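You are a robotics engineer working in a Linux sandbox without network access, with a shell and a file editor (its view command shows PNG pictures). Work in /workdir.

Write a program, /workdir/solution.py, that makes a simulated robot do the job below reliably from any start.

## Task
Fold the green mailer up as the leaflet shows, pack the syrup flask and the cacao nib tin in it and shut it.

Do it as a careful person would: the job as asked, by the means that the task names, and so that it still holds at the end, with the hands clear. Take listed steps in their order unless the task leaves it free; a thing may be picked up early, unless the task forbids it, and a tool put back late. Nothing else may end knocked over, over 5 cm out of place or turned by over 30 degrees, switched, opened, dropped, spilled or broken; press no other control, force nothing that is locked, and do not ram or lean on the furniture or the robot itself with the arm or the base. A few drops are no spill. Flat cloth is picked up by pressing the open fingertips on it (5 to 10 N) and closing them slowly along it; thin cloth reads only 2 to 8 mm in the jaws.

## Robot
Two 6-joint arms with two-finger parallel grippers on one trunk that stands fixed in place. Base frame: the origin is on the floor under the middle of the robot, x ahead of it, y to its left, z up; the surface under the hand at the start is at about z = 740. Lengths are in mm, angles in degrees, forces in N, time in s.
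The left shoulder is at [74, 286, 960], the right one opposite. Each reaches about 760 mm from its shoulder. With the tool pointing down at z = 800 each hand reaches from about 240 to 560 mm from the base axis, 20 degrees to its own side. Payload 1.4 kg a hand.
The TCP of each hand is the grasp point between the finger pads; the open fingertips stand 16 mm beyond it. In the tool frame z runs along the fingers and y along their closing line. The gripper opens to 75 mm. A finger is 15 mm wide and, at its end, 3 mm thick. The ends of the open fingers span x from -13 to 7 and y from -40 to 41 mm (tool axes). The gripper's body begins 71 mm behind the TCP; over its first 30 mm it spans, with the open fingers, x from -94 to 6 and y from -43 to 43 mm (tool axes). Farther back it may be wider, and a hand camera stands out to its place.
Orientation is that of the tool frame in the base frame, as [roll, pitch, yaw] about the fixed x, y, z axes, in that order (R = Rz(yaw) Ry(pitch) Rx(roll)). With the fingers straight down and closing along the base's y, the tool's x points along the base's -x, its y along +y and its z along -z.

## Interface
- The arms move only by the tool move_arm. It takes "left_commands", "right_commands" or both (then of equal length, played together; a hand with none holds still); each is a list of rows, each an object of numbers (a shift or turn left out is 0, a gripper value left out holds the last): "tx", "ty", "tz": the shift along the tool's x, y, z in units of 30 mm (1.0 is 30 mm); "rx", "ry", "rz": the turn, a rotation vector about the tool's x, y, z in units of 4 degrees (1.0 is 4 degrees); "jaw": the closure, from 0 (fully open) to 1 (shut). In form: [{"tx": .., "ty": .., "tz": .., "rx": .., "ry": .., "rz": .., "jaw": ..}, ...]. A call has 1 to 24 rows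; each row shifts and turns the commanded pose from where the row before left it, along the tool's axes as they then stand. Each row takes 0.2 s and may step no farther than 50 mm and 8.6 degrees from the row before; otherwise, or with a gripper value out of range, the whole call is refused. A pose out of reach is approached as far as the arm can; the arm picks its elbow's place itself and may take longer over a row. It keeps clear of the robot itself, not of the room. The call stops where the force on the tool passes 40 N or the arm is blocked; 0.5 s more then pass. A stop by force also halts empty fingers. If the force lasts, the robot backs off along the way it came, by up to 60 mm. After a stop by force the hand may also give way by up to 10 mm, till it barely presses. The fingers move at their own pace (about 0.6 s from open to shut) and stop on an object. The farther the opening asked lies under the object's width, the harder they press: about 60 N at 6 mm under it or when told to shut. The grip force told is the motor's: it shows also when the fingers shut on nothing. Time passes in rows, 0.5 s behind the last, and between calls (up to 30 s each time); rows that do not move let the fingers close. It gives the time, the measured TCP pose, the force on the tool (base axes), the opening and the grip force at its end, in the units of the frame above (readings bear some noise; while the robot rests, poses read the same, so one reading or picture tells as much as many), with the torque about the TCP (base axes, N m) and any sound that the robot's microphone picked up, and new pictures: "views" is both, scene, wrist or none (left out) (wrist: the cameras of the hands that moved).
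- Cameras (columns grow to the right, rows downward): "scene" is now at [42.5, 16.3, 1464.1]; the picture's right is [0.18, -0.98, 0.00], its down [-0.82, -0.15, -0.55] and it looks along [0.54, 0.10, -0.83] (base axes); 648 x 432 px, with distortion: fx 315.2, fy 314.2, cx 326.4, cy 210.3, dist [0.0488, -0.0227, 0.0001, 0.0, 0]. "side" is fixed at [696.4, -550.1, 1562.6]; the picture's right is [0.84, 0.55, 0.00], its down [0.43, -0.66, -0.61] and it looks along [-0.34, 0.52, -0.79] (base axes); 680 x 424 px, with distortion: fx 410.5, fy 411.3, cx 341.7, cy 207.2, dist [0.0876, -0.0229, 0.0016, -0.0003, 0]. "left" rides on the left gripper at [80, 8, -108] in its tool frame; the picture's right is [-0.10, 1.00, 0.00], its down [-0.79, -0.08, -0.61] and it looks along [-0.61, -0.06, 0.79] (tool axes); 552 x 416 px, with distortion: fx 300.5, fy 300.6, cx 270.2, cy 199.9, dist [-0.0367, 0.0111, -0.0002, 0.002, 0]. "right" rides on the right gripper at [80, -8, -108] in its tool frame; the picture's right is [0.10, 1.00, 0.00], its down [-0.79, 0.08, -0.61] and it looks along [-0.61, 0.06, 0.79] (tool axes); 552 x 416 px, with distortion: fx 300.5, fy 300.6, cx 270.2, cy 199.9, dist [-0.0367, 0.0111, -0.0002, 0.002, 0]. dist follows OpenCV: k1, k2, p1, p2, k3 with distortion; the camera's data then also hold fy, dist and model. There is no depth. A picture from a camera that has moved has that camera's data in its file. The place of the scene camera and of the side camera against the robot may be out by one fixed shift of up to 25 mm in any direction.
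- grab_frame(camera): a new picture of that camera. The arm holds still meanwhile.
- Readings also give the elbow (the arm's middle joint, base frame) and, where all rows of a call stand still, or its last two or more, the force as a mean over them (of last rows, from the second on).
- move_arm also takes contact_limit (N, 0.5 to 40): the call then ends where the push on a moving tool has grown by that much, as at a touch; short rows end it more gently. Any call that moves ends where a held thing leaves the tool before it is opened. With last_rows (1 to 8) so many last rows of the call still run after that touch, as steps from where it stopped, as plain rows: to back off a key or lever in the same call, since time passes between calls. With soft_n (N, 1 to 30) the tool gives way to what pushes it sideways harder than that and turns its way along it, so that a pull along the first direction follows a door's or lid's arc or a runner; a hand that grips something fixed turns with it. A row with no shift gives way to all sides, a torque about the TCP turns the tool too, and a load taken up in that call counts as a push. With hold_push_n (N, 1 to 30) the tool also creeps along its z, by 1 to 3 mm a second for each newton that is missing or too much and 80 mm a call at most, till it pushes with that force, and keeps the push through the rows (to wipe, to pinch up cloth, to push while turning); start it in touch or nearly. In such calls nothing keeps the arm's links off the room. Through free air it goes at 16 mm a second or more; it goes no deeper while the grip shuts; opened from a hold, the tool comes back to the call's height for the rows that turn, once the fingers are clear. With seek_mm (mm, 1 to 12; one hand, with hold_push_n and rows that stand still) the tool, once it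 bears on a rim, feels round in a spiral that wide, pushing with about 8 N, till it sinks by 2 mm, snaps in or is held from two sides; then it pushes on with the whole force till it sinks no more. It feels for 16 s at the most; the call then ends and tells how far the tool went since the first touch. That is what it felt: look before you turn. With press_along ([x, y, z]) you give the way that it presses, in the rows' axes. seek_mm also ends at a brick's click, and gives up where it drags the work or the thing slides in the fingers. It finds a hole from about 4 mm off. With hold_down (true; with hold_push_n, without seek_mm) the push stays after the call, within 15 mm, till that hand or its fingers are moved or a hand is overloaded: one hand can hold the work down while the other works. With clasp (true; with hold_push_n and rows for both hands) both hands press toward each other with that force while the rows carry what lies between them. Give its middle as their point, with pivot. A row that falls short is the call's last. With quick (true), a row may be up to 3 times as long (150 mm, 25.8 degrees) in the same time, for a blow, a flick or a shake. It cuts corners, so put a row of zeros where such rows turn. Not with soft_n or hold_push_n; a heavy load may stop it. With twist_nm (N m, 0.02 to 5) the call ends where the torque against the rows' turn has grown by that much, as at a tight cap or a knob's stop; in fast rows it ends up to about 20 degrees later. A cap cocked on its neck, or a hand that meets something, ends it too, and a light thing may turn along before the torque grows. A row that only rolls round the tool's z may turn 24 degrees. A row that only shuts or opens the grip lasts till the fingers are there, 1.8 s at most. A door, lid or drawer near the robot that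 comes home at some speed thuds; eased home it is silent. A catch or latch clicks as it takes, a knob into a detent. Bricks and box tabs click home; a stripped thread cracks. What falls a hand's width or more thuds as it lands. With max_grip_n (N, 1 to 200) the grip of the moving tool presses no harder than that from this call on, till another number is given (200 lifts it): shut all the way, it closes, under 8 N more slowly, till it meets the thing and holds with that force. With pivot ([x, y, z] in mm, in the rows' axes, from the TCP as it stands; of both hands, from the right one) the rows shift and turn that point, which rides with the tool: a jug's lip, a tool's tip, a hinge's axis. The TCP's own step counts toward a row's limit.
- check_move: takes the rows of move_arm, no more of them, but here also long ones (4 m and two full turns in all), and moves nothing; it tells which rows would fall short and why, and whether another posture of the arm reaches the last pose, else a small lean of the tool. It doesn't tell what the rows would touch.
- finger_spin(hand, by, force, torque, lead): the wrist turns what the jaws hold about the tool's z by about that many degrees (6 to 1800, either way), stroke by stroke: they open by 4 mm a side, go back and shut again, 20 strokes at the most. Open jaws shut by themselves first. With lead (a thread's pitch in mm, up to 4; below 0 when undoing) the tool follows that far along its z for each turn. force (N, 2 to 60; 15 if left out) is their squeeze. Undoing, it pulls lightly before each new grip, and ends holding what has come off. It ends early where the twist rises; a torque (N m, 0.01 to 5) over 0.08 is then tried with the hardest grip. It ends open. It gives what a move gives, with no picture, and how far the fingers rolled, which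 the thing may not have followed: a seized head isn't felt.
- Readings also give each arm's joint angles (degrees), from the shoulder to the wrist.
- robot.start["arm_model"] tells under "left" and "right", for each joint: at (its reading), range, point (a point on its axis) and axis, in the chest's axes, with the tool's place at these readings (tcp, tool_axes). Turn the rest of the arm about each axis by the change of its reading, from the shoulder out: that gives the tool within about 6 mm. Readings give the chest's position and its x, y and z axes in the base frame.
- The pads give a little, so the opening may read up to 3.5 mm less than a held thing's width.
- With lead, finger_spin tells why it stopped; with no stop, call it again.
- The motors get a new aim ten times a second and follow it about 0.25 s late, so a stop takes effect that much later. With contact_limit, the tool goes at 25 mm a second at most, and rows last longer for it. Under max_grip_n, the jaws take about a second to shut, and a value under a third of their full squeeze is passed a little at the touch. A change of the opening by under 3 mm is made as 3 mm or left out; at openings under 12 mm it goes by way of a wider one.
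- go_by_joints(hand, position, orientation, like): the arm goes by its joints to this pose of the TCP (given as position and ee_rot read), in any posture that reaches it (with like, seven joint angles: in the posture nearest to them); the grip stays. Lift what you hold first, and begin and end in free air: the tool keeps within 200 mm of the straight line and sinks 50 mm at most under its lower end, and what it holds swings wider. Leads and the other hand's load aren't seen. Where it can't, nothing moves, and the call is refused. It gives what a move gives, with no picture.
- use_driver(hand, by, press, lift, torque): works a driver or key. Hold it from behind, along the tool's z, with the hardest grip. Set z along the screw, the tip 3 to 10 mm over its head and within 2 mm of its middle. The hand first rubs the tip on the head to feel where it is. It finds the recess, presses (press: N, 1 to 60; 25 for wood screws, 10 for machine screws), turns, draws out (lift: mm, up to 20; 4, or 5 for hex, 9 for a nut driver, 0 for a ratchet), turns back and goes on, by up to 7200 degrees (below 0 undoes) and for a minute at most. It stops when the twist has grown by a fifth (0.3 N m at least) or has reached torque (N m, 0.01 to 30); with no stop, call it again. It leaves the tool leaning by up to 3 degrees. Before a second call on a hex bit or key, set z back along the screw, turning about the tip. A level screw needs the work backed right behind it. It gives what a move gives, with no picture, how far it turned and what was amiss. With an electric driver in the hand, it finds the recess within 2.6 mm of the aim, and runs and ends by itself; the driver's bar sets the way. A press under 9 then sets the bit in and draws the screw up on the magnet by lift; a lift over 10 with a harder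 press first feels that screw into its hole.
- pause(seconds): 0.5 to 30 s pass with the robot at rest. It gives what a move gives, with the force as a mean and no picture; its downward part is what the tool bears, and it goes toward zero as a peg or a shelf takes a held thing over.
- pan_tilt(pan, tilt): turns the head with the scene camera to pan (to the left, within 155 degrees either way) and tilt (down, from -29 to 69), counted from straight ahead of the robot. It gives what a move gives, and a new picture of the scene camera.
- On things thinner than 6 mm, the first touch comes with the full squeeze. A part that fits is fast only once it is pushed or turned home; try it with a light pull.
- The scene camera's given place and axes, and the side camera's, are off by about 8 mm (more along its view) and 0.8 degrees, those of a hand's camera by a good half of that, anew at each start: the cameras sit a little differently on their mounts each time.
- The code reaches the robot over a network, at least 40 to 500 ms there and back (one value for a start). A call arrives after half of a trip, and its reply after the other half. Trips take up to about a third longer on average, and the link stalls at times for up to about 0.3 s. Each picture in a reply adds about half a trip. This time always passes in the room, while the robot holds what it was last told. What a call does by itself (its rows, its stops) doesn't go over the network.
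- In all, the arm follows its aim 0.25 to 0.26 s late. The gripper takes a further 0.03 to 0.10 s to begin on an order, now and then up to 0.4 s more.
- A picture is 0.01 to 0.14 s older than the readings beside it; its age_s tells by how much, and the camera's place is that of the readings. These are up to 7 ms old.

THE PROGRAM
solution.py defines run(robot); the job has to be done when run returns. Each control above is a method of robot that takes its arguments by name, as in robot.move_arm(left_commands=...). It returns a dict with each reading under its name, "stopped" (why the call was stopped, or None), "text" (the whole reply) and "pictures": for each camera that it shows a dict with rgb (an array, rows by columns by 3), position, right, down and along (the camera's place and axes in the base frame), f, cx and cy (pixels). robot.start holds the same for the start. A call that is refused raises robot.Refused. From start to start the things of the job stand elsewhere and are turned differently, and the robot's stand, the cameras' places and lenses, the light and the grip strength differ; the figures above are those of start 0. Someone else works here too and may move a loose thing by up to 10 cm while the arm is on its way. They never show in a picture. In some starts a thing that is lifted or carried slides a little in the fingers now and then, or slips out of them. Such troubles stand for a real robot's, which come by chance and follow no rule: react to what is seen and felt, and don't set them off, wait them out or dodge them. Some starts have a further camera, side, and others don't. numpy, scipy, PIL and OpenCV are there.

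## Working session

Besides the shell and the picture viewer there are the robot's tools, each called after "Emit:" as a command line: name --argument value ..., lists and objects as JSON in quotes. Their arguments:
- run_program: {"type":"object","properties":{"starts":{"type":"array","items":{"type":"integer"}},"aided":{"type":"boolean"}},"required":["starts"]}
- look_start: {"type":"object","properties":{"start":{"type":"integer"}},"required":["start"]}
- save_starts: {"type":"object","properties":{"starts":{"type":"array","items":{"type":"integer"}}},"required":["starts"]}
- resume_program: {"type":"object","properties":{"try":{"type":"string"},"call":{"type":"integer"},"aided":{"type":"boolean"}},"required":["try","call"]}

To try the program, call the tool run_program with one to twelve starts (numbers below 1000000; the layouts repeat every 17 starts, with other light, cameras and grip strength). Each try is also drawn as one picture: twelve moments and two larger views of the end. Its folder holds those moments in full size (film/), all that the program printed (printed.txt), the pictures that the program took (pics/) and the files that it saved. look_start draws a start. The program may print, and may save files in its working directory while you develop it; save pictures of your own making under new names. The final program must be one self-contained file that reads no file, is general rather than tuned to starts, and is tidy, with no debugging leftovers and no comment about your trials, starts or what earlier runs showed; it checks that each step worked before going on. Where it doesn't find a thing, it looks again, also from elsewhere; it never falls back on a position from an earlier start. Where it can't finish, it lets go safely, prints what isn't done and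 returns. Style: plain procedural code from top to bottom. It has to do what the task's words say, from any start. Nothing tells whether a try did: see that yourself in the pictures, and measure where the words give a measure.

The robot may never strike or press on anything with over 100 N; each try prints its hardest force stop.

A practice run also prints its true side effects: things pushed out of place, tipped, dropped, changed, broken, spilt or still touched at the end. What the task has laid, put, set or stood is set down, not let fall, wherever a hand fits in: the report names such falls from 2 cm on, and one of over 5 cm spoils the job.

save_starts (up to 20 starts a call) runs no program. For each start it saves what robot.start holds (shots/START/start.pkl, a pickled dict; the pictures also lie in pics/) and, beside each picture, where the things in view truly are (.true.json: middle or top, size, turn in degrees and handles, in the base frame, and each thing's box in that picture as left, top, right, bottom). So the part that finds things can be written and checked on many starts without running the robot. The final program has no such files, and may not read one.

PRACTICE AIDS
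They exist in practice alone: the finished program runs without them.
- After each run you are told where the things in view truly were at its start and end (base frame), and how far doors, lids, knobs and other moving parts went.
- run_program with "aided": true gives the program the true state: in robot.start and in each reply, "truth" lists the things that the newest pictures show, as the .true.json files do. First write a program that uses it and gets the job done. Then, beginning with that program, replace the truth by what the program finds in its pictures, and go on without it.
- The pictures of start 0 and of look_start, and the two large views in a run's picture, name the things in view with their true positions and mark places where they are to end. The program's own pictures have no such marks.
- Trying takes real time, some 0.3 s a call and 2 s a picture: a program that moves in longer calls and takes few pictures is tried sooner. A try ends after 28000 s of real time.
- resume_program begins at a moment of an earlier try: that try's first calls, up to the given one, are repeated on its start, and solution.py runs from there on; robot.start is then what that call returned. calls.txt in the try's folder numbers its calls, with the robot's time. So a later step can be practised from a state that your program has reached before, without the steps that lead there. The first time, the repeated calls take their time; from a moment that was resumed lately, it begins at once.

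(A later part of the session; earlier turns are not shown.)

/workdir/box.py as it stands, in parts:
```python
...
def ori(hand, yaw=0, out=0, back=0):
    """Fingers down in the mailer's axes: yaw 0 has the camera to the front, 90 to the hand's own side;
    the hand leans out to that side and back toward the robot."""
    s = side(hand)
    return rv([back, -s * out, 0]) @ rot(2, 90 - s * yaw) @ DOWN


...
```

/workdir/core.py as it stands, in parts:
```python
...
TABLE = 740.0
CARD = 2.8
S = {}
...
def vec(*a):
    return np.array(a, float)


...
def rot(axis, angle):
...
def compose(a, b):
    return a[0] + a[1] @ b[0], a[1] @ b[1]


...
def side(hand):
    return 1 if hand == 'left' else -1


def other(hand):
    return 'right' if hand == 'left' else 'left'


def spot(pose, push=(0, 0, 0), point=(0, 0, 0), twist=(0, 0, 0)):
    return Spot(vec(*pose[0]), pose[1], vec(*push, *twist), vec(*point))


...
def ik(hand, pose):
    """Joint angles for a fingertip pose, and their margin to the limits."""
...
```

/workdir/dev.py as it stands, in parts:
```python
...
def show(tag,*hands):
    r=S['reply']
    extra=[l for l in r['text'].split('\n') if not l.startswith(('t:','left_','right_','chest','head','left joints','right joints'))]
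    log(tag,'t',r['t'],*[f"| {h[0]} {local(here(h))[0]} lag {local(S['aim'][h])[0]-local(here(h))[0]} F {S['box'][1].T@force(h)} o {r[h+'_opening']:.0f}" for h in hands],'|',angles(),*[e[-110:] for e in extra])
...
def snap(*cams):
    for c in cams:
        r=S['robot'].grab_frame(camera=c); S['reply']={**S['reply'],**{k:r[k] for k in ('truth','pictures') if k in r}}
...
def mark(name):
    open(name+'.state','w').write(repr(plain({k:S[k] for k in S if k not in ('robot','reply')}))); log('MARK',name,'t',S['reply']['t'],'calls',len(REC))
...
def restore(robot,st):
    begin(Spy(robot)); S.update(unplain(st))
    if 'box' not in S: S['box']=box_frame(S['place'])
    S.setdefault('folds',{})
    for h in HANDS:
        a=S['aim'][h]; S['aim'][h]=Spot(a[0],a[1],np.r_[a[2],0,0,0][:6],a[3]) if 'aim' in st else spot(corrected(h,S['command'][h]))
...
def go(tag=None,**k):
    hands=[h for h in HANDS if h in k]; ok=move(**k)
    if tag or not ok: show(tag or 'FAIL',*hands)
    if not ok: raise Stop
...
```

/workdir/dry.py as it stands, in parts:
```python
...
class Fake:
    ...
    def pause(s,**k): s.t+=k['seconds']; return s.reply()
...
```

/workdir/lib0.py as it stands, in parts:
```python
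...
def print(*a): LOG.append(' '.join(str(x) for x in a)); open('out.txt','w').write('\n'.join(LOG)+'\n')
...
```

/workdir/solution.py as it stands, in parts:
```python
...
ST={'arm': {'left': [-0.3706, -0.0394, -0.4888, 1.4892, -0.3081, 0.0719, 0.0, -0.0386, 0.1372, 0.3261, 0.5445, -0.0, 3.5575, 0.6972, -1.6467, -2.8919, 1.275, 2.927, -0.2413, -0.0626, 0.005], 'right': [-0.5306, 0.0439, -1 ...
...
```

```bash
cd /workdir && cat e7.py e8.py dry.py model.py mk.sh last.sh mont.py
```

```text
def pad(h,lean,roll=0,yaw=0):
    s=side(h); return rot(2,s*yaw)@rot(1,-s*lean)@rot(0,roll)@ori(h)
def tilted(edge,y,yaw,angle):
    R=rot(2,yaw)@rot(0,-angle); return vec(*edge)-R@vec(0,y,0),R
def main(robot):
    restore(robot,ST); snap('scene'); a='right'; b=other(a); s=-side(a); w='r' if s>0 else 'l'; n=(w+'ow',w+'wt',w+'iw')
    gap=40
    def P(R,x,z,N=0,T=0,up=0): return at((s*x,-5,z),R,(-s*N,0,T),(5,-np.sign(R[2,1])*gap/2,-up))
    Rb=ori(b,90,25); H=lambda z,F=0: at((0,0,z),Rb,(0,0,-F))
    R1=pad(a,12,5,10); R2=pad(a,30,5,10); R3=pad(a,55,5,10)
    go(gap={a:gap,b:66},**{a:P(R1,245,60),b:H(60)})
    go('down',step=20,**{a:[P(R1,243,14),P(R1,243,0,0,-2.5)],b:[H(8),H(5,14)]}); z0=local(here(a))[0][2]; mark('held')
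    go('lift',step=4,**{a:[P(R1,236,z0,2,-2.5),P(R1,236,z0,3.5,-2.5),P(R1,236,z0,3,0),P(R1,235,z0+14,3,1)]}); log('    ',A(*n))
    go('off',step=12,**{a:[P(R1,235,z0+14),P(R1,250,z0+16),P(R2,246,z0+10),P(R2,244,z0+1,0,-2.5)]}); log('    ',A(*n))
    go('scoop',step=5,**{a:[P(R2,236,z0+1,3.5,-2.5),P(R3,235,z0+2,3.5,-2),P(R3,215,z0+2,2.5,-1)]}); log('    ',A(*n))
    mark('under')
    G=(vec(s*206,10,CARD/2),rot(2,-s*30)@ori(a,0,90))
    def held(box,psi): return compose(compose(box,panel(n[2],dict.fromkeys(n,psi/3))),G)
    S['folds']=dict.fromkeys(n,9); g=held(S['box'],27)
    low=(0,-np.sign(g[1][2,1])*gap/2,0)
    go('raise',step=10,**{a:spot(g,point=low)}); log('    ',A(*n))
    go('pinch',step=7,gap=0,rest=2,**{a:spot(g)}); log('    ',A(*n))
    G=compose(invert(compose(S['box'],panel(n[2],S['folds']))),tip(a)); log('G',G[0])
    B0=S['box']; yaw0=S['place'][2]; e0=B0[0]+B0[1]@[0,297.3,0]; e1=vec(545,-s*40,TABLE); yaw1=-90-s*20
    B1=tilted(e1,297.3,yaw1,48); RB=rot(0,90)@ori(b,90,10)
    K=lambda d:spot(compose(B1,(vec(-s*35,-56.5+d,CARD/2),RB)))
    go('leave',gap=75,**{b:[H(8),H(150),K(-100)]}); mark('pinched')
    path=[spot(held(tilted(e0+(e1-e0)*f,297.3,yaw0+(yaw1-yaw0)*f,rho),psi)) for rho,f,psi in ((8,0,22),(16,0,18),(24,.2,15),(32,.5,15),(40,.8,15),(48,1,15))]
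    S['box']=B1; S['folds']=dict.fromkeys(n,5)
    go('roll',step=25,**{a:path}); snap('scene','side',b); log('    want',B1[0],angles()); mark('rolled')
    go('reach',step=20,**{b:K(12)}); go('shut',gap=0,rest=4,**{b:K(12)})
    g=S['aim'][a]; go('open',gap=40,rest=2,**{a:g})
    S['folds']={}
    go('away',**{a:[g._replace(p=g.p-70*g.R[:,2]),park(a)._replace(p=vec(280,-s*380,940))]}); snap('scene','side',b); mark('handed')
    GB=(vec(-s*35,-56.5+12,CARD/2),RB)
    def hang(x,h,beta,F=0,M=0,yaw=-90,y=0):
        S['box']=tilted((x,y,TABLE+h),56.5,yaw,beta); S['folds']=dict(bw=beta-np.degrees(np.arcsin(h/241)))
        p,R=compose(S['box'],GB); c=vec(x,y,TABLE+h)+S['box'][1]@[-s*35,0,0]
        return spot((c,R),(0,0,-F),R.T@(c-p),M*S['box'][1][:,0])
    go('lower',step=25,**{b:[hang(370,150,55,1,-200,-90-s*12,s*8),hang(345,90,65,2,-400,-90-s*4),hang(332,30,80,3,-400)]}); log('    ',A('bw','l','tf','fw'))
    go('press',step=15,**{b:[hang(330,0,90,9,-400)]}); log('    ',A('bw','l','tf','fw'))
    go('over',step=15,**{b:[hang(330,0,108,9,-400)]}); log('    ',A('bw','l','tf','fw')); snap('side')
    go('back',step=15,**{b:[hang(330,0,88,5),hang(330,0,88,0)]}); log('    ',A('bw','l','tf','fw'))
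    go('open',gap=50,rest=3,**{b:S['aim'][b]}); snap('scene','side',b); log('    ',angles()); mark('tipped')
def pad(h,lean,roll=0,yaw=0):
    s=side(h); return rot(2,s*yaw)@rot(1,-s*lean)@rot(0,roll)@ori(h)
def tilted(edge,y,yaw,angle):
    R=rot(2,yaw)@rot(0,-angle); return vec(*edge)-R@vec(0,y,0),R
def main(robot):
    restore(robot,ST); snap('scene'); a='right'; b=other(a); s=-side(a); w='r' if s>0 else 'l'; n=(w+'ow',w+'wt',w+'iw')
    G=compose(invert(compose(S['box'],panel(n[2],S['folds']))),tip(a))
    def held(box,f): return compose(compose(box,panel(n[2],dict(zip(n,(9-4*f,9-9*f,9-9*f))))),G)
    B0=S['box']; yaw0=S['place'][2]; e0=B0[0]+B0[1]@[0,297.3,0]; e1=vec(545,0,TABLE); yaw1=-90-s*10
    B1=tilted(e1,297.3,yaw1,48); RB=rot(0,90)@ori(b,90,10)
    K=lambda d:spot(compose(B1,(vec(-s*35,-56.5+d,CARD/2),RB)))
    go(**{b:K(-100)})
    path=[spot(held(tilted(e0+(e1-e0)*f,297.3,yaw0+(yaw1-yaw0)*f,rho),psi)) for rho,f,psi in ((8,0,.3),(16,0,.6),(24,.2,.9),(32,.5,1),(40,.8,1),(48,1,1))]
    S['box']=B1; S['folds']={n[0]:5}
    go('roll',step=25,**{a:path}); snap('scene','side',b); log('    want',B1[0],angles()); mark('rolled')
    go('reach',step=20,**{b:K(12)}); go('shut',gap=0,rest=4,**{b:K(12)})
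    if S['reply'][b+'_opening']<1 and not dry(): return
    g=S['aim'][a]; go('open',gap=40,rest=2,**{a:g})
    S['folds']={}
    go('away',**{a:[g._replace(p=g.p-70*g.R[:,2]),park(a)._replace(p=vec(280,-s*380,940))]}); snap('scene','side',b); mark('handed')
    GB=(vec(-s*35,-56.5+12,CARD/2),RB)
    def hang(x,h,beta,F=0,M=0,yaw=-90,y=0):
        S['box']=tilted((x,y,TABLE+h),56.5,yaw,beta); S['folds']=dict(bw=beta-np.degrees(np.arcsin(h/241)))
        p,R=compose(S['box'],GB); c=vec(x,y,TABLE+h)+S['box'][1]@[-s*35,0,0]
        return spot((c,R),(0,0,-F),R.T@(c-p),M*S['box'][1][:,0])
    go('lower',step=25,**{b:[hang(370,150,55,1,-200,-90-s*6,s*8),hang(345,90,65,2,-400,-90-s*2),hang(332,30,80,3,-400)]}); log('    ',A('bw','l','tf','fw'))
    go('press',step=15,**{b:[hang(330,0,90,9,-400)]}); log('    ',A('bw','l','tf','fw'))
    go('over',step=15,**{b:[hang(330,0,108,9,-400)]}); log('    ',A('bw','l','tf','fw')); snap('side')
    go('back',step=15,**{b:[hang(330,0,88,5),hang(330,0,88,0)]}); log('    ',A('bw','l','tf','fw'))
    go('open',gap=50,rest=3,**{b:S['aim'][b]}); snap('scene','side',b); log('    ',angles()); mark('tipped')
"""python3 dry.py [frames]: run solution.py against a kinematic stand-in and report clearances"""
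import sys,os,numpy as np,cv2,pickle
import model
from model import *
from mont import mont
G={'__name__':'dry'}; src=open('solution.py').read(); os.makedirs('drydir',exist_ok=True); st0=pickle.load(open('shots/1/start.pkl','rb')); os.chdir('drydir')
exec(compile(src,'solution.py','exec'),G); SS=G['S']; G['DRY']=True
want=[int(a) for a in sys.argv[1].split(',')] if len(sys.argv)>1 and sys.argv[1] else []
pend={}; gaps={h:0 for h in HANDS}; now={}; cmd={}; frames=[]; N=[0]; last=[None]
rf=G['rows_for']
def rows_for(h,spots): pend[h]=spots; return rf(h,spots)
G['rows_for']=rows_for; G['show']=lambda tag,*h: print('    ^',tag); G['log']=lambda *a: print('   ',*a); G['ang']=lambda n: SS.get('folds',{}).get(n,0); G['snap']=lambda *a:None
class Fake:
    start=st0; t=0
    def reply(s):
        r=dict(st0,stopped=None,text='',t=round(s.t,1))
        for h in now:
            p,R=G['commanded'](h,now[h]._replace(push=np.zeros(6))); r[h+'_position']=list(p-16*R[:,2]); r[h+'_ee_rot']=list(Rotation.from_matrix(R).as_euler('xyz',degrees=True)); r[h+'_opening']=gaps[h]; r[h+'_ft_force']=list(-now[h].push[:3])
        return r
    def pause(s,**k): s.t+=k['seconds']; return s.reply()
    def __getattr__(s,n): return lambda **k: s.reply()
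    def move_arm(s,**k):
        hs=[h for h in HANDS if h+'_commands' in k]; n=len(k[hs[0]+'_commands']); s.t+=.2*n+.8; N[0]+=1
        for h in HANDS: now.setdefault(h,SS['aim'][h])
        for h in hs:
            for r in k[h+'_commands']:
                assert np.hypot(np.hypot(r['tx'],r['ty']),r['tz'])*30<=50 and np.hypot(np.hypot(r['rx'],r['ry']),r['rz'])*4<=8.6,r
                if 'jaw' in r: gaps[h]=75*(1-r['jaw'])
        w={}; B=SS['box']; A1=SS.get('folds',{})
        state=repr((B,A1)); still=state==last[0]; last[0]=state
        def note(key,v):
            if key not in w or v[0]<w[key][0]: w[key]=v
        for i in sorted(set(range(n-1,-1,-1 if n<8 else -2))):
            for h in hs: now[h]=pend[h][i]
            act={h:arm_parts(h,(now[h].p-now[h].R@now[h].point,now[h].R),gaps[h]) for h in HANDS}
            cp={h:G['commanded'](h,now[h]) for h in HANDS}; com={h:arm_parts(h,cp[h],gaps[h]) for h in HANDS}
            box=box_parts(A1,B)
            note('hands',clearance(act['left'],act['right'],40)+(i,)); note('cmd',clearance(com['left'],com['right'],30)+(i,))
            for h in hs:
                q,m=ik(h,cp[h]); note('ik',(round(m),h[0],np.int32(q),i))
                note('plate',clearance({k:v for k,v in com[h].items() if k not in('upper',)},{'':PLATE},40)+(h[0],i))
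                big={k:v for k,v in act[h].items() if not k.endswith('.0')}
                note('table',min((round(v[:,2].min()-740,1),k,h[0],i) for k,v in big.items()))
            for h in HANDS:
                big={k:v for k,v in act[h].items() if not k.endswith('.0')}
                if i==n-1 or still: note('box'+h[0],clearance(big,box,15)+(i,))
        lim=dict(hands=40,cmd=30,ik=12,plate=40,table=8,boxl=15,boxr=15)
        print(N[0],'t%.0f'%s.t,''.join(h[0] for h in hs),n,*['| %s %s'%(k,' '.join(str(x) for x in v)) for k,v in w.items() if v[0]<lim[k]])
        if N[0] in want:
            g=[(act['left'],(200,140,90)),(act['right'],(90,140,220)),(box,(90,190,90)),({'':PLATE},(120,120,120))]; L=B[0]+[0,0,70]; zoom=float(os.environ.get('Z',750))
            for e in ((-700,0,330),(-80,-750,200),(-60,0,900)):
                im=render(g[:3] if e[0]<-500 else g,L+e,L,(440,360),zoom); cv2.putText(im,str(N[0]),(4,16),0,.6,(0,0,0)); frames.append(im)
        return s.reply()
G['run'](Fake()); os.chdir('..')
if frames: mont(frames,'v/a.png',3)
"""offline geometry: convex pieces of hands, arms, box; distances; rendering"""
import numpy as np, cv2, itertools
from scipy.spatial import ConvexHull
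from core import *
def cuboid(x,y,z): return np.array(list(itertools.product(x,y,z)),float)
def cyl(a,b,r,n=10):
    a,b=np.array(a,float),np.array(b,float); d=unit(b-a); F=frame(d,vec(1,.3,.2) if abs(d[0])<.8 else vec(0,1,.2))
    c=[r*(np.cos(t)*F[:,0]+np.sin(t)*F[:,1]) for t in np.arange(n)*2*np.pi/n]
    return np.vstack([a+c,b+c])
SECT=[(0,-5,3),(20,-23,5.5),(35,-37,10),(55,-62,19),(70,-90,27),(84,-92,27)]
def hand_parts(h,gap):
    P={}
    for s in (1,-1):
        for k in range(len(SECT)-1):
            P['f%+d.%d'%(s,k)]=np.vstack([cuboid((x,6),(s*gap/2,s*(gap/2+t)),(-d,)) for d,x,t in SECT[k:k+2]])
    P['body']=cuboid((-94,6),(-48,48),(-84,-117))
    P['motor']=cyl((-44,0,-117),(-44,0,-182),31)
    y=8*side(h)
    P['cam']=cuboid((-14,14),(-14,14),(-14,14))@rot(1,-38).T+[86,y,-134]
    P['rod']=cyl((-20,y*.3,-150),(80,y,-140),6,6)
    return P
def arm_parts(h,pose,gap):
    out={k:v@pose[1].T+pose[0] for k,v in hand_parts(h,gap).items()}
    q=ik(h,pose)[0]; p,R,O,A=chain(h,q); O=O[0]; A=A[0]
    out['j5']=cyl(O[4]-A[4]*side(h)*32,O[4]+A[4]*side(h)*88,31); out['l45b']=cyl(O[3],O[4]+A[4]*side(h)*60,30)
    out['j4']=cyl(O[3]-A[3]*38,O[3]+A[3]*38,33)
    out['l45']=cyl(O[3],O[4],30)
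    d=unit(O[3]-O[2]); n=np.cross(A[2],d)
    e=O[2]+ (O[3]-O[2]) - 245*unit(rv(A[2]*13.76)@d)
    out['fore']=cyl(e+40*unit(O[3]-e),O[3],32)
    out['elbow']=cyl(O[2]-A[2]*50,O[2]+A[2]*50,45)
    out['upper']=cyl(O[1],O[2],38)
    return out
PLATE=cuboid((-200,160),(-420,420),(853,893))
def gjk(A,B):
    """distance between convex hulls of point sets (0 if they overlap)"""
    from scipy.optimize import nnls
    v=A.mean(0)-B.mean(0); W=[]
    for it in range(40):
        w=A[np.argmin(A@v)]-B[np.argmax(B@v)]
        if W and v@v-v@w<1e-3*np.sqrt(v@v)+1e-9: break
        W.append(w); M=np.array(W).T
        lam=nnls(np.vstack([M,np.full(len(W),1e4)]),np.r_[0,0,0,1e4])[0]; lam/=lam.sum()
        v=M@lam; W=[x for x,l in zip(W,lam) if l>1e-9]
        if v@v<1e-3: return 0.
    return norm(v)
def depth(A,B):
    D=(A[:,None]-B[None]).reshape(-1,3)
    try: return float(ConvexHull(D).equations[:,3].max())
    except Exception: return 0.
def clearance(P,Q,cap=60):
    """(signed distance, names) of the nearest pair"""
    cs=lambda D:[(k,v,v.mean(0),np.linalg.norm(v-v.mean(0),axis=1).max()) for k,v in D.items()]
    pairs=sorted([(norm(c-d)-r-s,k,l,v,w) for k,v,c,r in cs(P) for l,w,d,s in cs(Q)],key=lambda t:t[0])
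    best=(cap,'','')
    for lb,k,l,v,w in pairs:
        if lb>max(best[0],0): break
        g=gjk(v,w)
        if g==0: g=depth(v,w)
        if g<best[0]: best=(round(g,1),k,l)
    return best
# panels: parent, hinge point, outward direction, polygon (flat coordinates)
PAN={'base':(None,None,None,[(-93.2,-56.5),(93.2,-56.5),(93.2,56.5),(-93.2,56.5)]),
 'fw':('base',(0,-56.5),(0,-1),[(-90,-124.6),(90,-124.6),(90,-56.5),(-90,-56.5)]),
 'bw':('base',(0,56.5),(0,1),[(-90,56.5),(90,56.5),(90,125.6),(-90,125.6)]),
 'l':('bw',(0,125.6),(0,1),[(-83,125.6),(83,125.6),(83,235.3),(-83,235.3)]),
 'tf':('l',(0,235.3),(0,1),[(-77.7,235.3),(77.7,235.3),(77.7,279),(75.5,288),(69,295),(60,297.3),(-60,297.3),(-69,295),(-75.5,288),(-77.7,279)])}
for n,s in (('r',1),('l',-1)):
    m=lambda L:[(s*x,y) for x,y in L]
    PAN[n+'ow']=('base',(s*93.2,0),(s,0),m([(93.2,-57.2),(162.3,-57.2),(162.3,57.2),(93.2,57.2)]))
    PAN[n+'wt']=(n+'ow',(s*162.3,0),(s,0),m([(162.3,-53.2),(169,-53.2),(169,53.2),(162.3,53.2)]))
    PAN[n+'iw']=(n+'wt',(s*169,0),(s,0),m([(169,-53.2),(235.7,-50.8),(235.7,50.8),(169,53.2)]))
    PAN[n+'fe']=('fw',(s*90,0),(s,0),m([(90,-122.5),(120,-121),(143,-108),(143,-62),(140,-58.8),(90,-58.8)]))
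    PAN[n+'be']=('bw',(s*90,0),(s,0),m([(90,122.5),(120,121),(143,108),(143,62),(140,58.8),(90,58.8)]))
    PAN[n+'lw']=('l',(s*82,0),(s,0),m([(82,127),(100,131.7),(112.5,138.3),(125,148.7),(135,161),(142.5,174),(142.5,207.5),(82,229)]))
def panel_poses(A):
    T={}
    for k,(par,c,u,poly) in PAN.items():
        if par is None: T[k]=(np.zeros(3),np.eye(3)); continue
        c=vec(*c,1.4); R=rv(np.cross(vec(*u,0),[0,0,1])*A.get(k,0)); T[k]=compose(T[par],(c-R@c,R))
    return T
def box_parts(A,B=(np.zeros(3),np.eye(3))):
    out={}
    for k,T in panel_poses(A).items():
        T=compose(B,T); out[k]=np.array([(x,y,z) for x,y in PAN[k][3] for z in (0,2.8)])@T[1].T+T[0]
    return out
def render(groups,eye,look,size=(520,420),f=900,base=None,proj=None):
    """groups: list of (dict of point sets, colour); z-buffered"""
    eye=np.array(eye,float); z=unit(np.array(look,float)-eye); x=unit(np.cross(z,[0,1e-3,1])); R=np.column_stack([x,np.cross(z,x),z])
    img=np.full((size[1],size[0],3),235,np.uint8); zb=np.zeros(size[::-1])
    for D,col in groups:
        for P in D.values():
            H=ConvexHull(P); Y=(P-eye)@R
            if Y[:,2].min()<20: continue
            uv=Y[:,:2]/Y[:,2:]*f+np.array(size)/2
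            for s,e in zip(H.simplices,H.equations):
                if e[:3]@eye+e[3]<=0: continue
                a,b=np.clip(uv[s].min(0).astype(int),0,size),np.clip(uv[s].max(0).astype(int)+2,0,size)
                if (b<=a).any(): continue
                m=np.zeros((b-a)[::-1],np.uint8); cv2.fillConvexPoly(m,np.int32((uv[s]-a)*16),1,8,4)
                v,u=np.nonzero(m); u=u+a[0]; v=v+a[1]
                d=np.c_[(u-size[0]/2)/f,(v-size[1]/2)/f,np.ones(len(u))]@(R.T@e[:3])/-(e[:3]@eye+e[3]); d=np.clip(d,1/Y[s,2].max(),1/Y[s,2].min())
                ok=d>zb[v,u]; zb[v[ok],u[ok]]=d[ok]
                img[v[ok],u[ok]]=np.array(col)*(.55+.45*(e[:3]@unit([-.4,.3,.85])))
    return img
def wire(img,pic,cam,D,col,k=1):
    for P in D.values():
        if ((P-cam[0])@cam[1][:,2]).min()<20: continue
        uv=project(pic,cam,P); cv2.polylines(img,[cv2.convexHull(np.int32((uv+.5)*k))],True,col,1,cv2.LINE_AA)
#!/bin/bash
# mk.sh exp.py [statefile]
( cat core.py; [ -f box.py ] && cat box.py; cat dev.py; [ -n "$2" ] && echo "ST=$(cat $2)"; cat $1 ) > solution.py
python3 -m py_compile solution.py
#!/bin/bash
d=$(ls -d runs/*/ | tail -1); echo $d; cut -c1-${1:-220} ${d}out.txt
import sys,cv2,numpy as np,glob
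def mont(files,out,cols=3,scale=1.0,label=True):
    ims=[]
    for f in files:
        im=cv2.imread(f) if isinstance(f,str) else f
        if scale!=1: im=cv2.resize(im,None,fx=scale,fy=scale,interpolation=cv2.INTER_AREA if scale<1 else cv2.INTER_CUBIC)
        if label and isinstance(f,str): cv2.putText(im,f.split('/')[-1][:-4],(4,14),0,0.5,(0,0,255),1,cv2.LINE_AA)
        ims.append(im)
    h=max(i.shape[0] for i in ims); w=max(i.shape[1] for i in ims)
    cols=min(cols,len(ims)); rows=-(-len(ims)//cols)
    M=np.zeros((rows*h,cols*w,3),np.uint8)
    for k,i in enumerate(ims): M[k//cols*h:k//cols*h+i.shape[0],k%cols*w:k%cols*w+i.shape[1]]=i
    cv2.imwrite(out,M)
if __name__=='__main__':
    mont(sys.argv[3:],'v/a.png',int(sys.argv[1]),float(sys.argv[2]))
```

```bash
cd /workdir
./last.sh; cat runs/027_start1/calls.txt | tail -20; ls runs/027_start1 runs/027_start1/pics
```

```text
runs/027_start1/
roll t 69.6 | r [206.4  14.    7.6] lag [-0.4 -3.6  3.8] F [-1.5  0.6 -1.3] o 2 | box(344,33,946,-97,t47) bw=3 row=4
    want [349.1  34.5 960.9] box(344,33,946,-97,t47) bw=3 row=4
MARK rolled t 69.6 calls 6
reach t 72.8 | l [-34.6 -46.1   4.3] lag [-0.4  1.6 -2.9] F [ 0.1 -0.7  0.6] o 75 | box(344,33,946,-97,t47) bw=3 row=4
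shut t 75.1 | l [-35.4 -44.3   0.7] lag [ 0.4 -0.2  0.7] F [-0.2  0.1 -0.8] o 2 | box(356,32,957,-100,t47) riw=2 row=3
open t 76.7 | r [206.4  12.9   9.2] lag [-0.4 -2.4  2.2] F [-0.6  0.7 -0.7] o 40 | box(356,32,957,-100,t47) row=3
away t 80.9 | r [420.7  19.  -11.4] lag [-0.5 -0.8  0.3] F [0.4 0.4 1.1] o 40 | box(356,32,957,-100,t47) row=3
MARK handed t 80.9 calls 13
lower t 85.2 | l [-34.2  60.7 -12.9] lag [-0.8 -4.2 12.9] F [-0.5 -1.2 -1.2] o 2 | box(321,0,812,-90,t76) bw=64 fw=6 l=11 row=2
     [63.9, 10.8, None, 6.5]
press t 86.6 | l [-33.3  47.1  -8.8] lag [-1.7  9.4  8.8] F [ -0.5 -15.2  -2. ] o 2 | box(328,0,798,-90,t85) bw=85 fw=6 row=2
     [85.1, 0.4, None, 6.0]
over t 88.2 | l [-33.1  45.5   0.5] lag [-1.9 11.  -0.5] F [ -0.5 -12.9  -2.3] o 2 | box(351,0,796,-90,t107) bw=107 row=2
     [107.0, 0.4, None, -0.8]
back t 90.7 | l [-32.2  45.2   2.4] lag [-2.8 11.3 -2.4] F [-1.1 -4.8 -1. ] o 2 | box(332,0,798,-90,t88) bw=88 row=2
     [88.3, 0.4, None, -1.1]
open t 92.9 | l [-33.1  44.1   2.6] lag [-1.9 12.4 -2.6] F [0.2 0.2 0.3] o 50 | box(350,1,795,-91,t67) bw=67 row=2
     box(350,1,795,-91,t67) bw=67 row=2
MARK tipped t 92.9 calls 22
28 69.6 s move_arm
29 69.8 s grab_frame
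30 70.3 s grab_frame
31 70.7 s grab_frame
32 72.8 s move_arm
33 75.1 s move_arm
34 76.7 s move_arm
35 80.9 s move_arm
36 81.2 s grab_frame
37 81.6 s grab_frame
38 82.0 s grab_frame
39 85.2 s move_arm
40 86.6 s move_arm
41 88.2 s move_arm
42 88.5 s grab_frame
43 90.7 s move_arm
44 92.9 s move_arm
45 93.2 s grab_frame
46 93.6 s grab_frame
47 94.0 s grab_frame
runs/027_start1:
calls.txt
film
film.png
handed.state
out.txt
pics
printed.txt
rec.pkl
rolled.state
solution.py
tipped.state

runs/027_start1/pics:
038_scene.json
038_scene.png
041_scene.json
041_scene.png
042_side.json
042_side.png
043_left.json
043_left.png
050_scene.json
050_scene.png
051_side.json
051_side.png
052_left.json
052_left.png
057_side.json
057_side.png
061_scene.json
061_scene.png
062_side.json
062_side.png
063_left.json
063_left.png
```

```bash
cd /workdir && P=runs/027_start1/pics; python3 mont.py 2 1 $P/057_side.png $P/062_side.png $P/061_scene.png $P/063_left.png; cat shots/1/pics/000_scene.true.json | head -c 3500
```

```text
{"time_s": 0.0, "things": [{"name": "green mailer", "centre": [377.0, 31.0, 741.0], "size": [186.0, 113.0, 3.0], "yaw": -87.0, "tilt": 0, "foot_top_z": [740.0, 743.0], "box": [282, 183, 358, 228]}, {"name": "syrup flask", "centre": [363.0, 335.0, 751.0], "size": [108.0, 52.0, 22.0], "yaw": 62.0, "tilt": 0, "foot_top_z": [740.0, 762.0], "box": [174, 195, 219, 227]}, {"name": "green mailer inside", "top": [381.0, 31.0, 743.0], "size": [142.0, 86.0], "yaw": -87.0}, {"name": "cacao nib tin", "centre": [369.0, -333.0, 750.0], "size": [80.0, 52.0, 20.0], "yaw": 85.0, "tilt": 0, "foot_top_z": [740.0, 760.0], "box": [448, 193, 486, 216]}, {"name": "green mailer left outer wall", "centre": [370.0, 159.0, 741.0], "moves": "turns", "axis": [1.0, 0.06, 0.0], "pivot": [372.0, 124.0, 741.0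], "now": -0.0, "shut_open": [90.0, 0.0], "box": [252, 187, 282, 231]}, {"name": "green mailer left wall top", "centre": [368.0, 197.0, 741.0], "moves": "turns", "axis": [1.0, 0.06, 0.0], "pivot": [368.0, 193.0, 741.0], "now": 0.0, "shut_open": [90.0, 0.0], "box": [250, 190, 254, 229]}, {"name": "green mailer right front ear", "centre": [294.0, -89.0, 741.0], "handles": [[299.0, -108.0, 741.0]], "moves": "turns", "axis": [-1.0, -0.06, 0.0], "pivot": [290.0, -64.0, 741.0], "now": -0.0, "shut_open": [90.0, 0.0], "box": [357, 223, 381, 249]}, {"name": "green mailer left inner wall", "centre": [366.0, 234.0, 741.0], "handles": [[364.0, 260.0, 741.0]], "moves": "turns", "axis": [1.0, 0.06, 0.0], "pivot": [368.0, 200.0, 741.0], "now": 0.0, "shut_open": [90.0, 0.0], "box": [221, 190, 252, 230]}, {"name": "green mailer right outer wall", "centre": [384.0, -97.0, 741.0], "moves": "turns", "axis": [-1.0, -0.06, 0.0], "pivot": [382.0, -62.0, 741.0], "now": -0.0, "shut_open": [90.0, 0.0], "box": [353, 181, 387, 223]}, {"name": "green mailer right wall top", "centre": [386.0, -134.0, 741.0], "moves": "turns", "axis": [-1.0, -0.06, 0.0], "pivot": [386.0, -131.0, 741.0], "now": 0.0, "shut_open": [90.0, 0.0], "box": [380, 183, 389, 221]}, {"name": "green mailer left front ear", "centre": [281.0, 141.0, 741.0], "handles": [[284.0, 161.0, 741.0]], "moves": "turns", "axis": [1.0, 0.06, 0.0], "pivot": [281.0, 116.0, 741.0], "now": -0.0, "shut_open": [90.0, 0.0], "box": [260, 229, 283, 254]}, {"name": "green mailer right inner wall", "centre": [388.0, -172.0, 741.0], "handles": [[390.0, -198.0, 741.0]], "moves": "turns", "axis": [-1.0, -0.06, 0.0], "pivot": [386.0, -138.0, 741.0], "now": 0.0, "shut_open": [90.0, 0.0], "box": [382, 182, 416, 220]}, {"name": "green mailer left back ear", "centre":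 [460.0, 151.0, 741.0], "handles": [[455.0, 170.0, 741.0]], "moves": "turns", "axis": [1.0, 0.06, 0.0], "pivot": [464.0, 126.0, 741.0], "now": 0.0, "shut_open": [90.0, 0.0], "box": [262, 166, 283, 188]}, {"name": "green mailer front wall", "centre": [287.0, 26.0, 741.0], "moves": "turns", "axis": [-0.06, 1.0, 0.0], "pivot": [321.0, 28.0, 741.0], "now": 0.0, "shut_open": [90.0, 0.0], "box": [283, 223, 361, 255]}, {"name": "green mailer right back ear", "centre": [473.0, -79.0, 741.0], "handles": [[470.0, -98.0, 741.0]], "moves": "turns", "axis": [-1.0, -0.06, 0.0], "pivot": [474.0, -53.0, 741.0], "now": 0.0, "shut_open": [90.0, 0.0], "box": [350, 162, 369, 183]}, {"name": "green mailer back wall", "centre": [468.0, 36.0, 741.0], "moves": "turns", "axis": [0.06, -1.0, 0.0], "pivot": [434.0, 34.0, 741.0], "now": -0.0, "shut_open": [90.0, 0.0], "box": [282, 161, 352, 188]}]}
```

View /workdir/v/a.png

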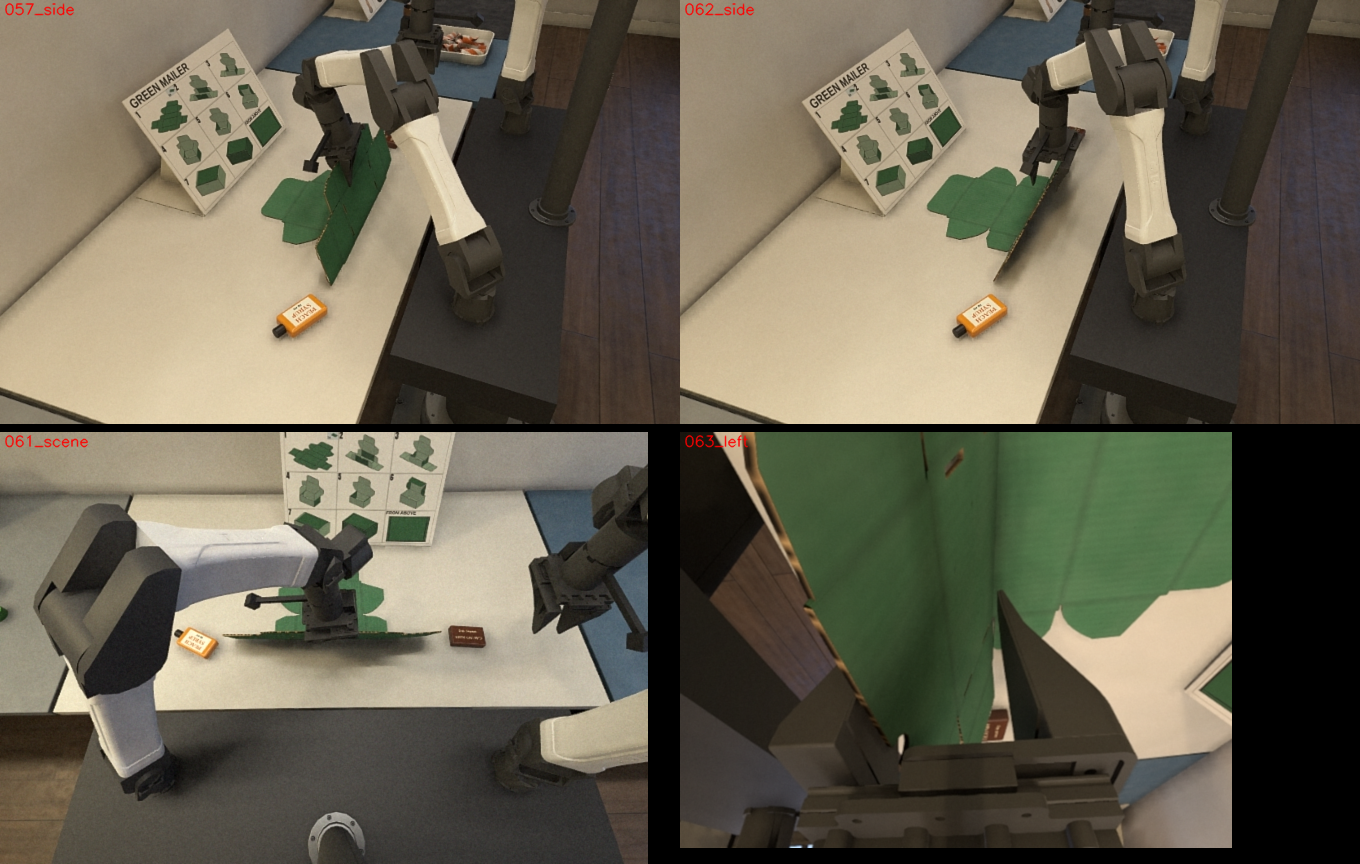

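```bash
cd /workdir && cat > t.py <<'E'
exec(open('core.py').read()+open('box.py').read())
np.set_printoptions(precision=0,suppress=True)
def tilted(edge,y,yaw,angle):
    R=rot(2,yaw)@rot(0,-angle); return vec(*edge)-R@vec(0,y,0),R
b='left'
for x in (280,300,330):
  for yaw in (-90,-110,-130,-70,-50):
    o=[]
    for beta in (90,107,120,130,140):
        B=tilted((x,0,TABLE),56.5,yaw,beta); g=compose(B,(vec(-35,-56.5,1.4),rot(0,90)@ori(b,90,10)))
        q,m=ik(b,g); o.append('%d:%d %s'%(beta,m,q if beta==130 else ''))
    print(x,yaw,*o)
E
python3 t.py
```

```text
280 -90 90:41  107:21  120:1  130:-26 [ 34.  82.  14. 114.  60. -61.] 140:-32 
280 -110 90:38  107:11  120:-24  130:-30 [ 40.  83.  14. 119.  68. -74.] 140:-44 
280 -130 90:33  107:2  120:-27  130:-36 [ 47.  84.  14. 122.  76. -85.] 140:-57 
280 -70 90:43  107:32  120:20  130:8 [ 28.  54.  67.  80.  54. -45.] 140:-8 
280 -50 90:44  107:43  120:39  130:32 [ 24.  38.  96.  55.  50. -26.] 140:23 
300 -90 90:40  107:18  120:-3  130:-26 [ 33.  82.  14. 114.  61. -62.] 140:-32 
300 -110 90:36  107:7  120:-24  130:-31 [ 39.  83.  14. 119.  68. -75.] 140:-52 
300 -130 90:31  107:-1  120:-28  130:-43 [ 45.  84.  14. 122.  77. -86.] 140:-64 
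300 -70 90:42  107:30  120:16  130:2 [ 27.  59.  57.  85.  54. -46.] 140:-19 
300 -50 90:43  107:41  120:36  130:29 [ 23.  41.  90.  59.  50. -27.] 140:18 
330 -90 90:37  107:13  120:-20  130:-26 [ 31.  83.  14. 115.  62. -64.] 140:-43 
330 -110 90:33  107:1  120:-25  130:-43 [ 37.  83.  14. 119.  70. -76.] 140:-64 
330 -130 90:28  107:-10  120:-30  130:-54 [ 43.  84.  14. 122.  78. -88.] 140:-75 
330 -70 90:40  107:25  120:9  130:-8 [ 25.  71.  35.  97.  55. -48.] 140:-26 
330 -50 90:41  107:38  120:31  130:22 [ 21.  48.  79.  65.  50. -29.] 140:11 
```

```bash
cd /workdir && cat > e9.py <<'E'
def tilted(edge,y,yaw,angle):
    R=rot(2,yaw)@rot(0,-angle); return vec(*edge)-R@vec(0,y,0),R
def main(robot):
    restore(robot,ST); snap('scene'); a='right'; b=other(a); s=-side(a)
    RB=rot(0,90)@ori(b,90,10); GB=(vec(-s*33,-56.5,CARD/2),RB)
    def hang(x,h,beta,F=0,M=0,yaw=-52,y=0):
        S['box']=tilted((x,y,TABLE+h),56.5,yaw,beta); S['folds']=dict(bw=beta)
        p,R=compose(S['box'],GB); c=vec(x,y,TABLE+h)+S['box'][1]@[-s*33,0,0]
        return spot((c,R),(0,0,-F),R.T@(c-p),M*S['box'][1][:,0])
    def rest(x):
        go(step=15,**{b:[hang(x,0,85,3),hang(x,0,80,0)]}); go('open',gap=70,rest=4,**{b:S['aim'][b]})
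        go(gap=0,rest=4,**{b:S['aim'][b]})
    go('shut',gap=0,rest=4,**{b:hang(335,0,85,yaw=-90)})
    go('turn',step=20,**{b:[hang(335,3,75,yaw=-90),hang(320,3,75)]})
    go('over',step=15,**{b:[hang(320,0,85,9,-500),hang(320,0,106,9,-600)]}); S['reply']=robot.pause(seconds=8); show('held',b); rest(320)
    go('over',step=15,**{b:[hang(320,0,85,9,-500),hang(320,0,122,9,-600)]}); rest(320)
    go('over',step=15,**{b:[hang(320,0,85,9,-500),hang(320,0,137,9,-600)]}); snap('side')
    go(step=15,**{b:[hang(320,0,95,3),hang(320,0,92,0)]}); go('open',gap=70,rest=4,**{b:S['aim'][b]}); snap('side'); S['reply']=robot.pause(seconds=10); show('later',b); mark('tipped')
E
./mk.sh e9.py runs/027_start1/tipped.state && python3 dry.py
```

```text
1 t2 l 5 | boxl -1.4 f+1.3 fw 4
    ^ shut
2 t4 l 8 | boxl -1.4 f-1.2 fw 7
    ^ turn
3 t6 l 7 | boxl -1.4 f+1.1 fw 6
    ^ over
    ^ held
4 t16 l 5 | boxl -1.4 f-1.2 fw 4
5 t18 l 5 | boxl 13.6 body fw 0
    ^ open
6 t20 l 5 | boxl -1.4 f-1.2 fw 0
7 t22 l 9 | boxl -1.4 f+1.1 fw 8
    ^ over
8 t25 l 8 | boxl -1.4 f-1.2 fw 7
9 t27 l 5 | boxl 13.6 body fw 0
    ^ open
10 t28 l 5 | boxl -1.4 f-1.2 fw 0
11 t32 l 12 | boxl -1.4 f+1.1 fw 11
    ^ over
12 t34 l 9 | boxl -1.4 f-1.1 fw 8
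13 t36 l 5 | boxl 13.6 body fw 0
    ^ open
    ^ later
    MARK tipped t 46.0 calls 13
```

Emit:
resume_program --try "runs/027_start1" --call 47 --aided true

```text
start 1: the program ran to its end; ended at 145 s after 18 calls; force stops 0; side effects: none; picture: runs/028_start1/film.png
truly, at the start (base frame, mm): green mailer middle [377.0, 31.0, 741.0], turned -87.0 degrees; syrup flask middle [363.0, 335.0, 751.0], turned 62.0 degrees; green mailer inside top [381.0, 31.0, 743.0], turned -87.0 degrees; cacao nib tin middle [369.0, -333.0, 750.0], turned 85.0 degrees; green mailer left outer wall middle [370.0, 159.0, 741.0], turned to -0.0 degrees (shut 90.0, open 0.0); green mailer left wall top middle [368.0, 197.0, 741.0], turned to 0.0 degrees (shut 90.0, open 0.0); green mailer right front ear middle [294.0, -89.0, 741.0], turned to -0.0 degrees (shut 90.0, open 0.0); green mailer left inner wall middle [366.0, 234.0, 741.0], turned to 0.0 degrees (shut 90.0, open 0.0); green mailer right outer wall middle [384.0, -97.0, 741.0], turned to -0.0 degrees (shut 90.0, open 0.0); green mailer right wall top middle [386.0, -134.0, 741.0], turned to 0.0 degrees (shut 90.0, open 0.0); green mailer left front ear middle [281.0, 141.0, 741.0], turned to -0.0 degrees (shut 90.0, open 0.0); green mailer right inner wall middle [388.0, -172.0, 741.0], turned to 0.0 degrees (shut 90.0, open 0.0); green mailer left back ear middle [460.0, 151.0, 741.0], turned to 0.0 degrees (shut 90.0, open 0.0); green mailer front wall middle [287.0, 26.0, 741.0], turned to 0.0 degrees (shut 90.0, open 0.0); green mailer right back ear middle [473.0, -79.0, 741.0], turned to 0.0 degrees (shut 90.0, open 0.0); green mailer back wall middle [468.0, 36.0, 741.0], turned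 to -0.0 degrees (shut 90.0, open 0.0)
truly, at the end (base frame, mm): green mailer middle [352.0, 32.0, 781.0], turned -52.0 degrees; syrup flask middle [371.0, 343.0, 751.0], turned 60.0 degrees; green mailer inside top [355.0, 34.0, 779.0], turned -52.0 degrees; cacao nib tin middle [369.0, -333.0, 750.0], turned 85.0 degrees; green mailer front wall middle [320.0, 7.0, 854.0], turned to 48.3 degrees (shut 90.0, open 0.0); green mailer left front ear middle [249.0, 98.0, 853.0], turned to 0.0 degrees (shut 90.0, open 0.0); green mailer left outer wall middle [273.0, 133.0, 781.0], turned to 0.1 degrees (shut 90.0, open 0.0); green mailer right front ear middle [391.0, -83.0, 852.0], turned to 0.8 degrees (shut 90.0, open 0.0); green mailer left wall top middle [250.0, 162.0, 781.0], turned to 0.3 degrees (shut 90.0, open 0.0); green mailer back wall middle [411.0, 79.0, 742.0], turned to 43.1 degrees (shut 90.0, open 0.0); green mailer right outer wall middle [432.0, -68.0, 782.0], turned to 2.6 degrees (shut 90.0, open 0.0); green mailer left back ear middle [339.0, 168.0, 742.0], turned to 0.1 degrees (shut 90.0, open 0.0); green mailer left inner wall middle [227.0, 192.0, 781.0], turned to 0.2 degrees (shut 90.0, open 0.0); green mailer right wall top middle [456.0, -97.0, 783.0], turned to 1.0 degrees (shut 90.0, open 0.0); green mailer right back ear middle [481.0, -13.0, 742.0], turned to 1.1 degrees (shut 90.0, open 0.0); green mailer lid middle [482.0, 134.0, 742.0], turned to 0.1 degrees (shut 90.0, open 0.0)
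truly, parts that move: green mailer left outer wall turns from 90 (shut) to 0 (open) degrees: -0 at the start, -0.2 to 2.6 on the way, 0.1 at the end; green mailer left wall top turns from 90 (shut) to 0 (open) degrees: 0 at the start, 0 to 0.4 on the way, 0.3 at the end; green mailer right front ear turns from 90 (shut) to 0 (open) degrees: -0 at the start, -2.8 to 0.8 on the way, 0.8 at the end; green mailer left inner wall turns from 90 (shut) to 0 (open) degrees: 0 at the start, 0 to 0.3 on the way, 0.2 at the end; green mailer right outer wall turns from 90 (shut) to 0 (open) degrees: -0 at the start, -0 to 11 on the way, 2.6 at the end; green mailer right wall top turns from 90 (shut) to 0 (open) degrees: 0 at the start, -1.3 to 7.9 on the way, 1 at the end; green mailer left front ear turns from 90 (shut) to 0 (open) degrees: -0 at the start, -0 to -0 on the way, 0 at the end; green mailer right inner wall turns from 90 (shut) to 0 (open) degrees: 0 at the start, -1.4 to 8.3 on the way, 1.3 at the end
```

```bash
cd /workdir && ./last.sh; ls runs/028_start1/pics; python3 mont.py 2 1 runs/028_start1/pics/*side.png
```

```text
runs/028_start1/
shut t 96.4 | l [-30.6  55.    6.7] lag [-2.4  1.5 -6.7] F [ 0.  -1.2  0.8] o 2 | box(349,-2,796,-89,t73) bw=73 fw=10 row=2
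turn t 98.9 | l [-30.3  55.    1.7] lag [-2.7  1.5 -1.7] F [-2.2  0.9  0.5] o 2 | box(317,-6,796,-52,t70) bw=69 fw=4 row=2
over t 101.1 | l [-27.1  50.2 -18.6] lag [-5.9  6.3 18.6] F [  0.3 -12.4  -3.9] o 2 | box(338,8,798,-51,t91) bw=91 fw=17 low=3 row=3
held t 109.9 | l [-26.8  50.1 -18.2] lag [-6.2  6.4 18.2] F [  1.3 -10.8  -3.6] o 2 | box(338,8,798,-51,t91) bw=91 fw=17 row=2
open t 113.9 | l [-32.6  55.7  -2.4] lag [-0.4  0.8  2.4] F [-0.1  0.   0.2] o 70 | box(318,-3,789,-55,t56) bw=56 fw=8 rbe=3 row=2
over t 118.7 | l [-35.4  68.5  19.4] lag [  2.4 -12.  -19.4] F [-1.9 -0.8 -3.5] o 2 | box(405,64,772,-54,t32) bw=44 fw=86 rfe=-2 row=2
open t 123.3 | l [-33.6  58.3  -1.1] lag [ 0.6 -1.8  1.1] F [-0.3  0.4  0.7] o 70 | box(337,17,781,-52,t44) bw=44 fw=35 row=3
over t 128.8 | l [-39.6  66.9  42.6] lag [  6.6 -10.4 -42.6] F [-1.7  1.2 -4.5] o 2 | box(424,85,753,-55,t11) bw=43 fw=119 rfe=-3 row=3
open t 134.0 | l [-34.5  57.5  -1.5] lag [ 1.5 -1.   1.5] F [ 0.3 -0.   0.4] o 70 | box(352,32,781,-52,t43) bw=43 fw=48 row=3
later t 145.2 | l [-34.3  57.3  -1.6] lag [ 1.3 -0.8  1.6] F [ 0.9  0.6 -0.4] o 70 | box(352,32,781,-52,t43) bw=43 fw=48 row=3
MARK tipped t 145.2 calls 16
066_left.json
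066_left.png
067_scene.json
067_scene.png
084_side.json
084_side.png
088_side.json
088_side.png
```

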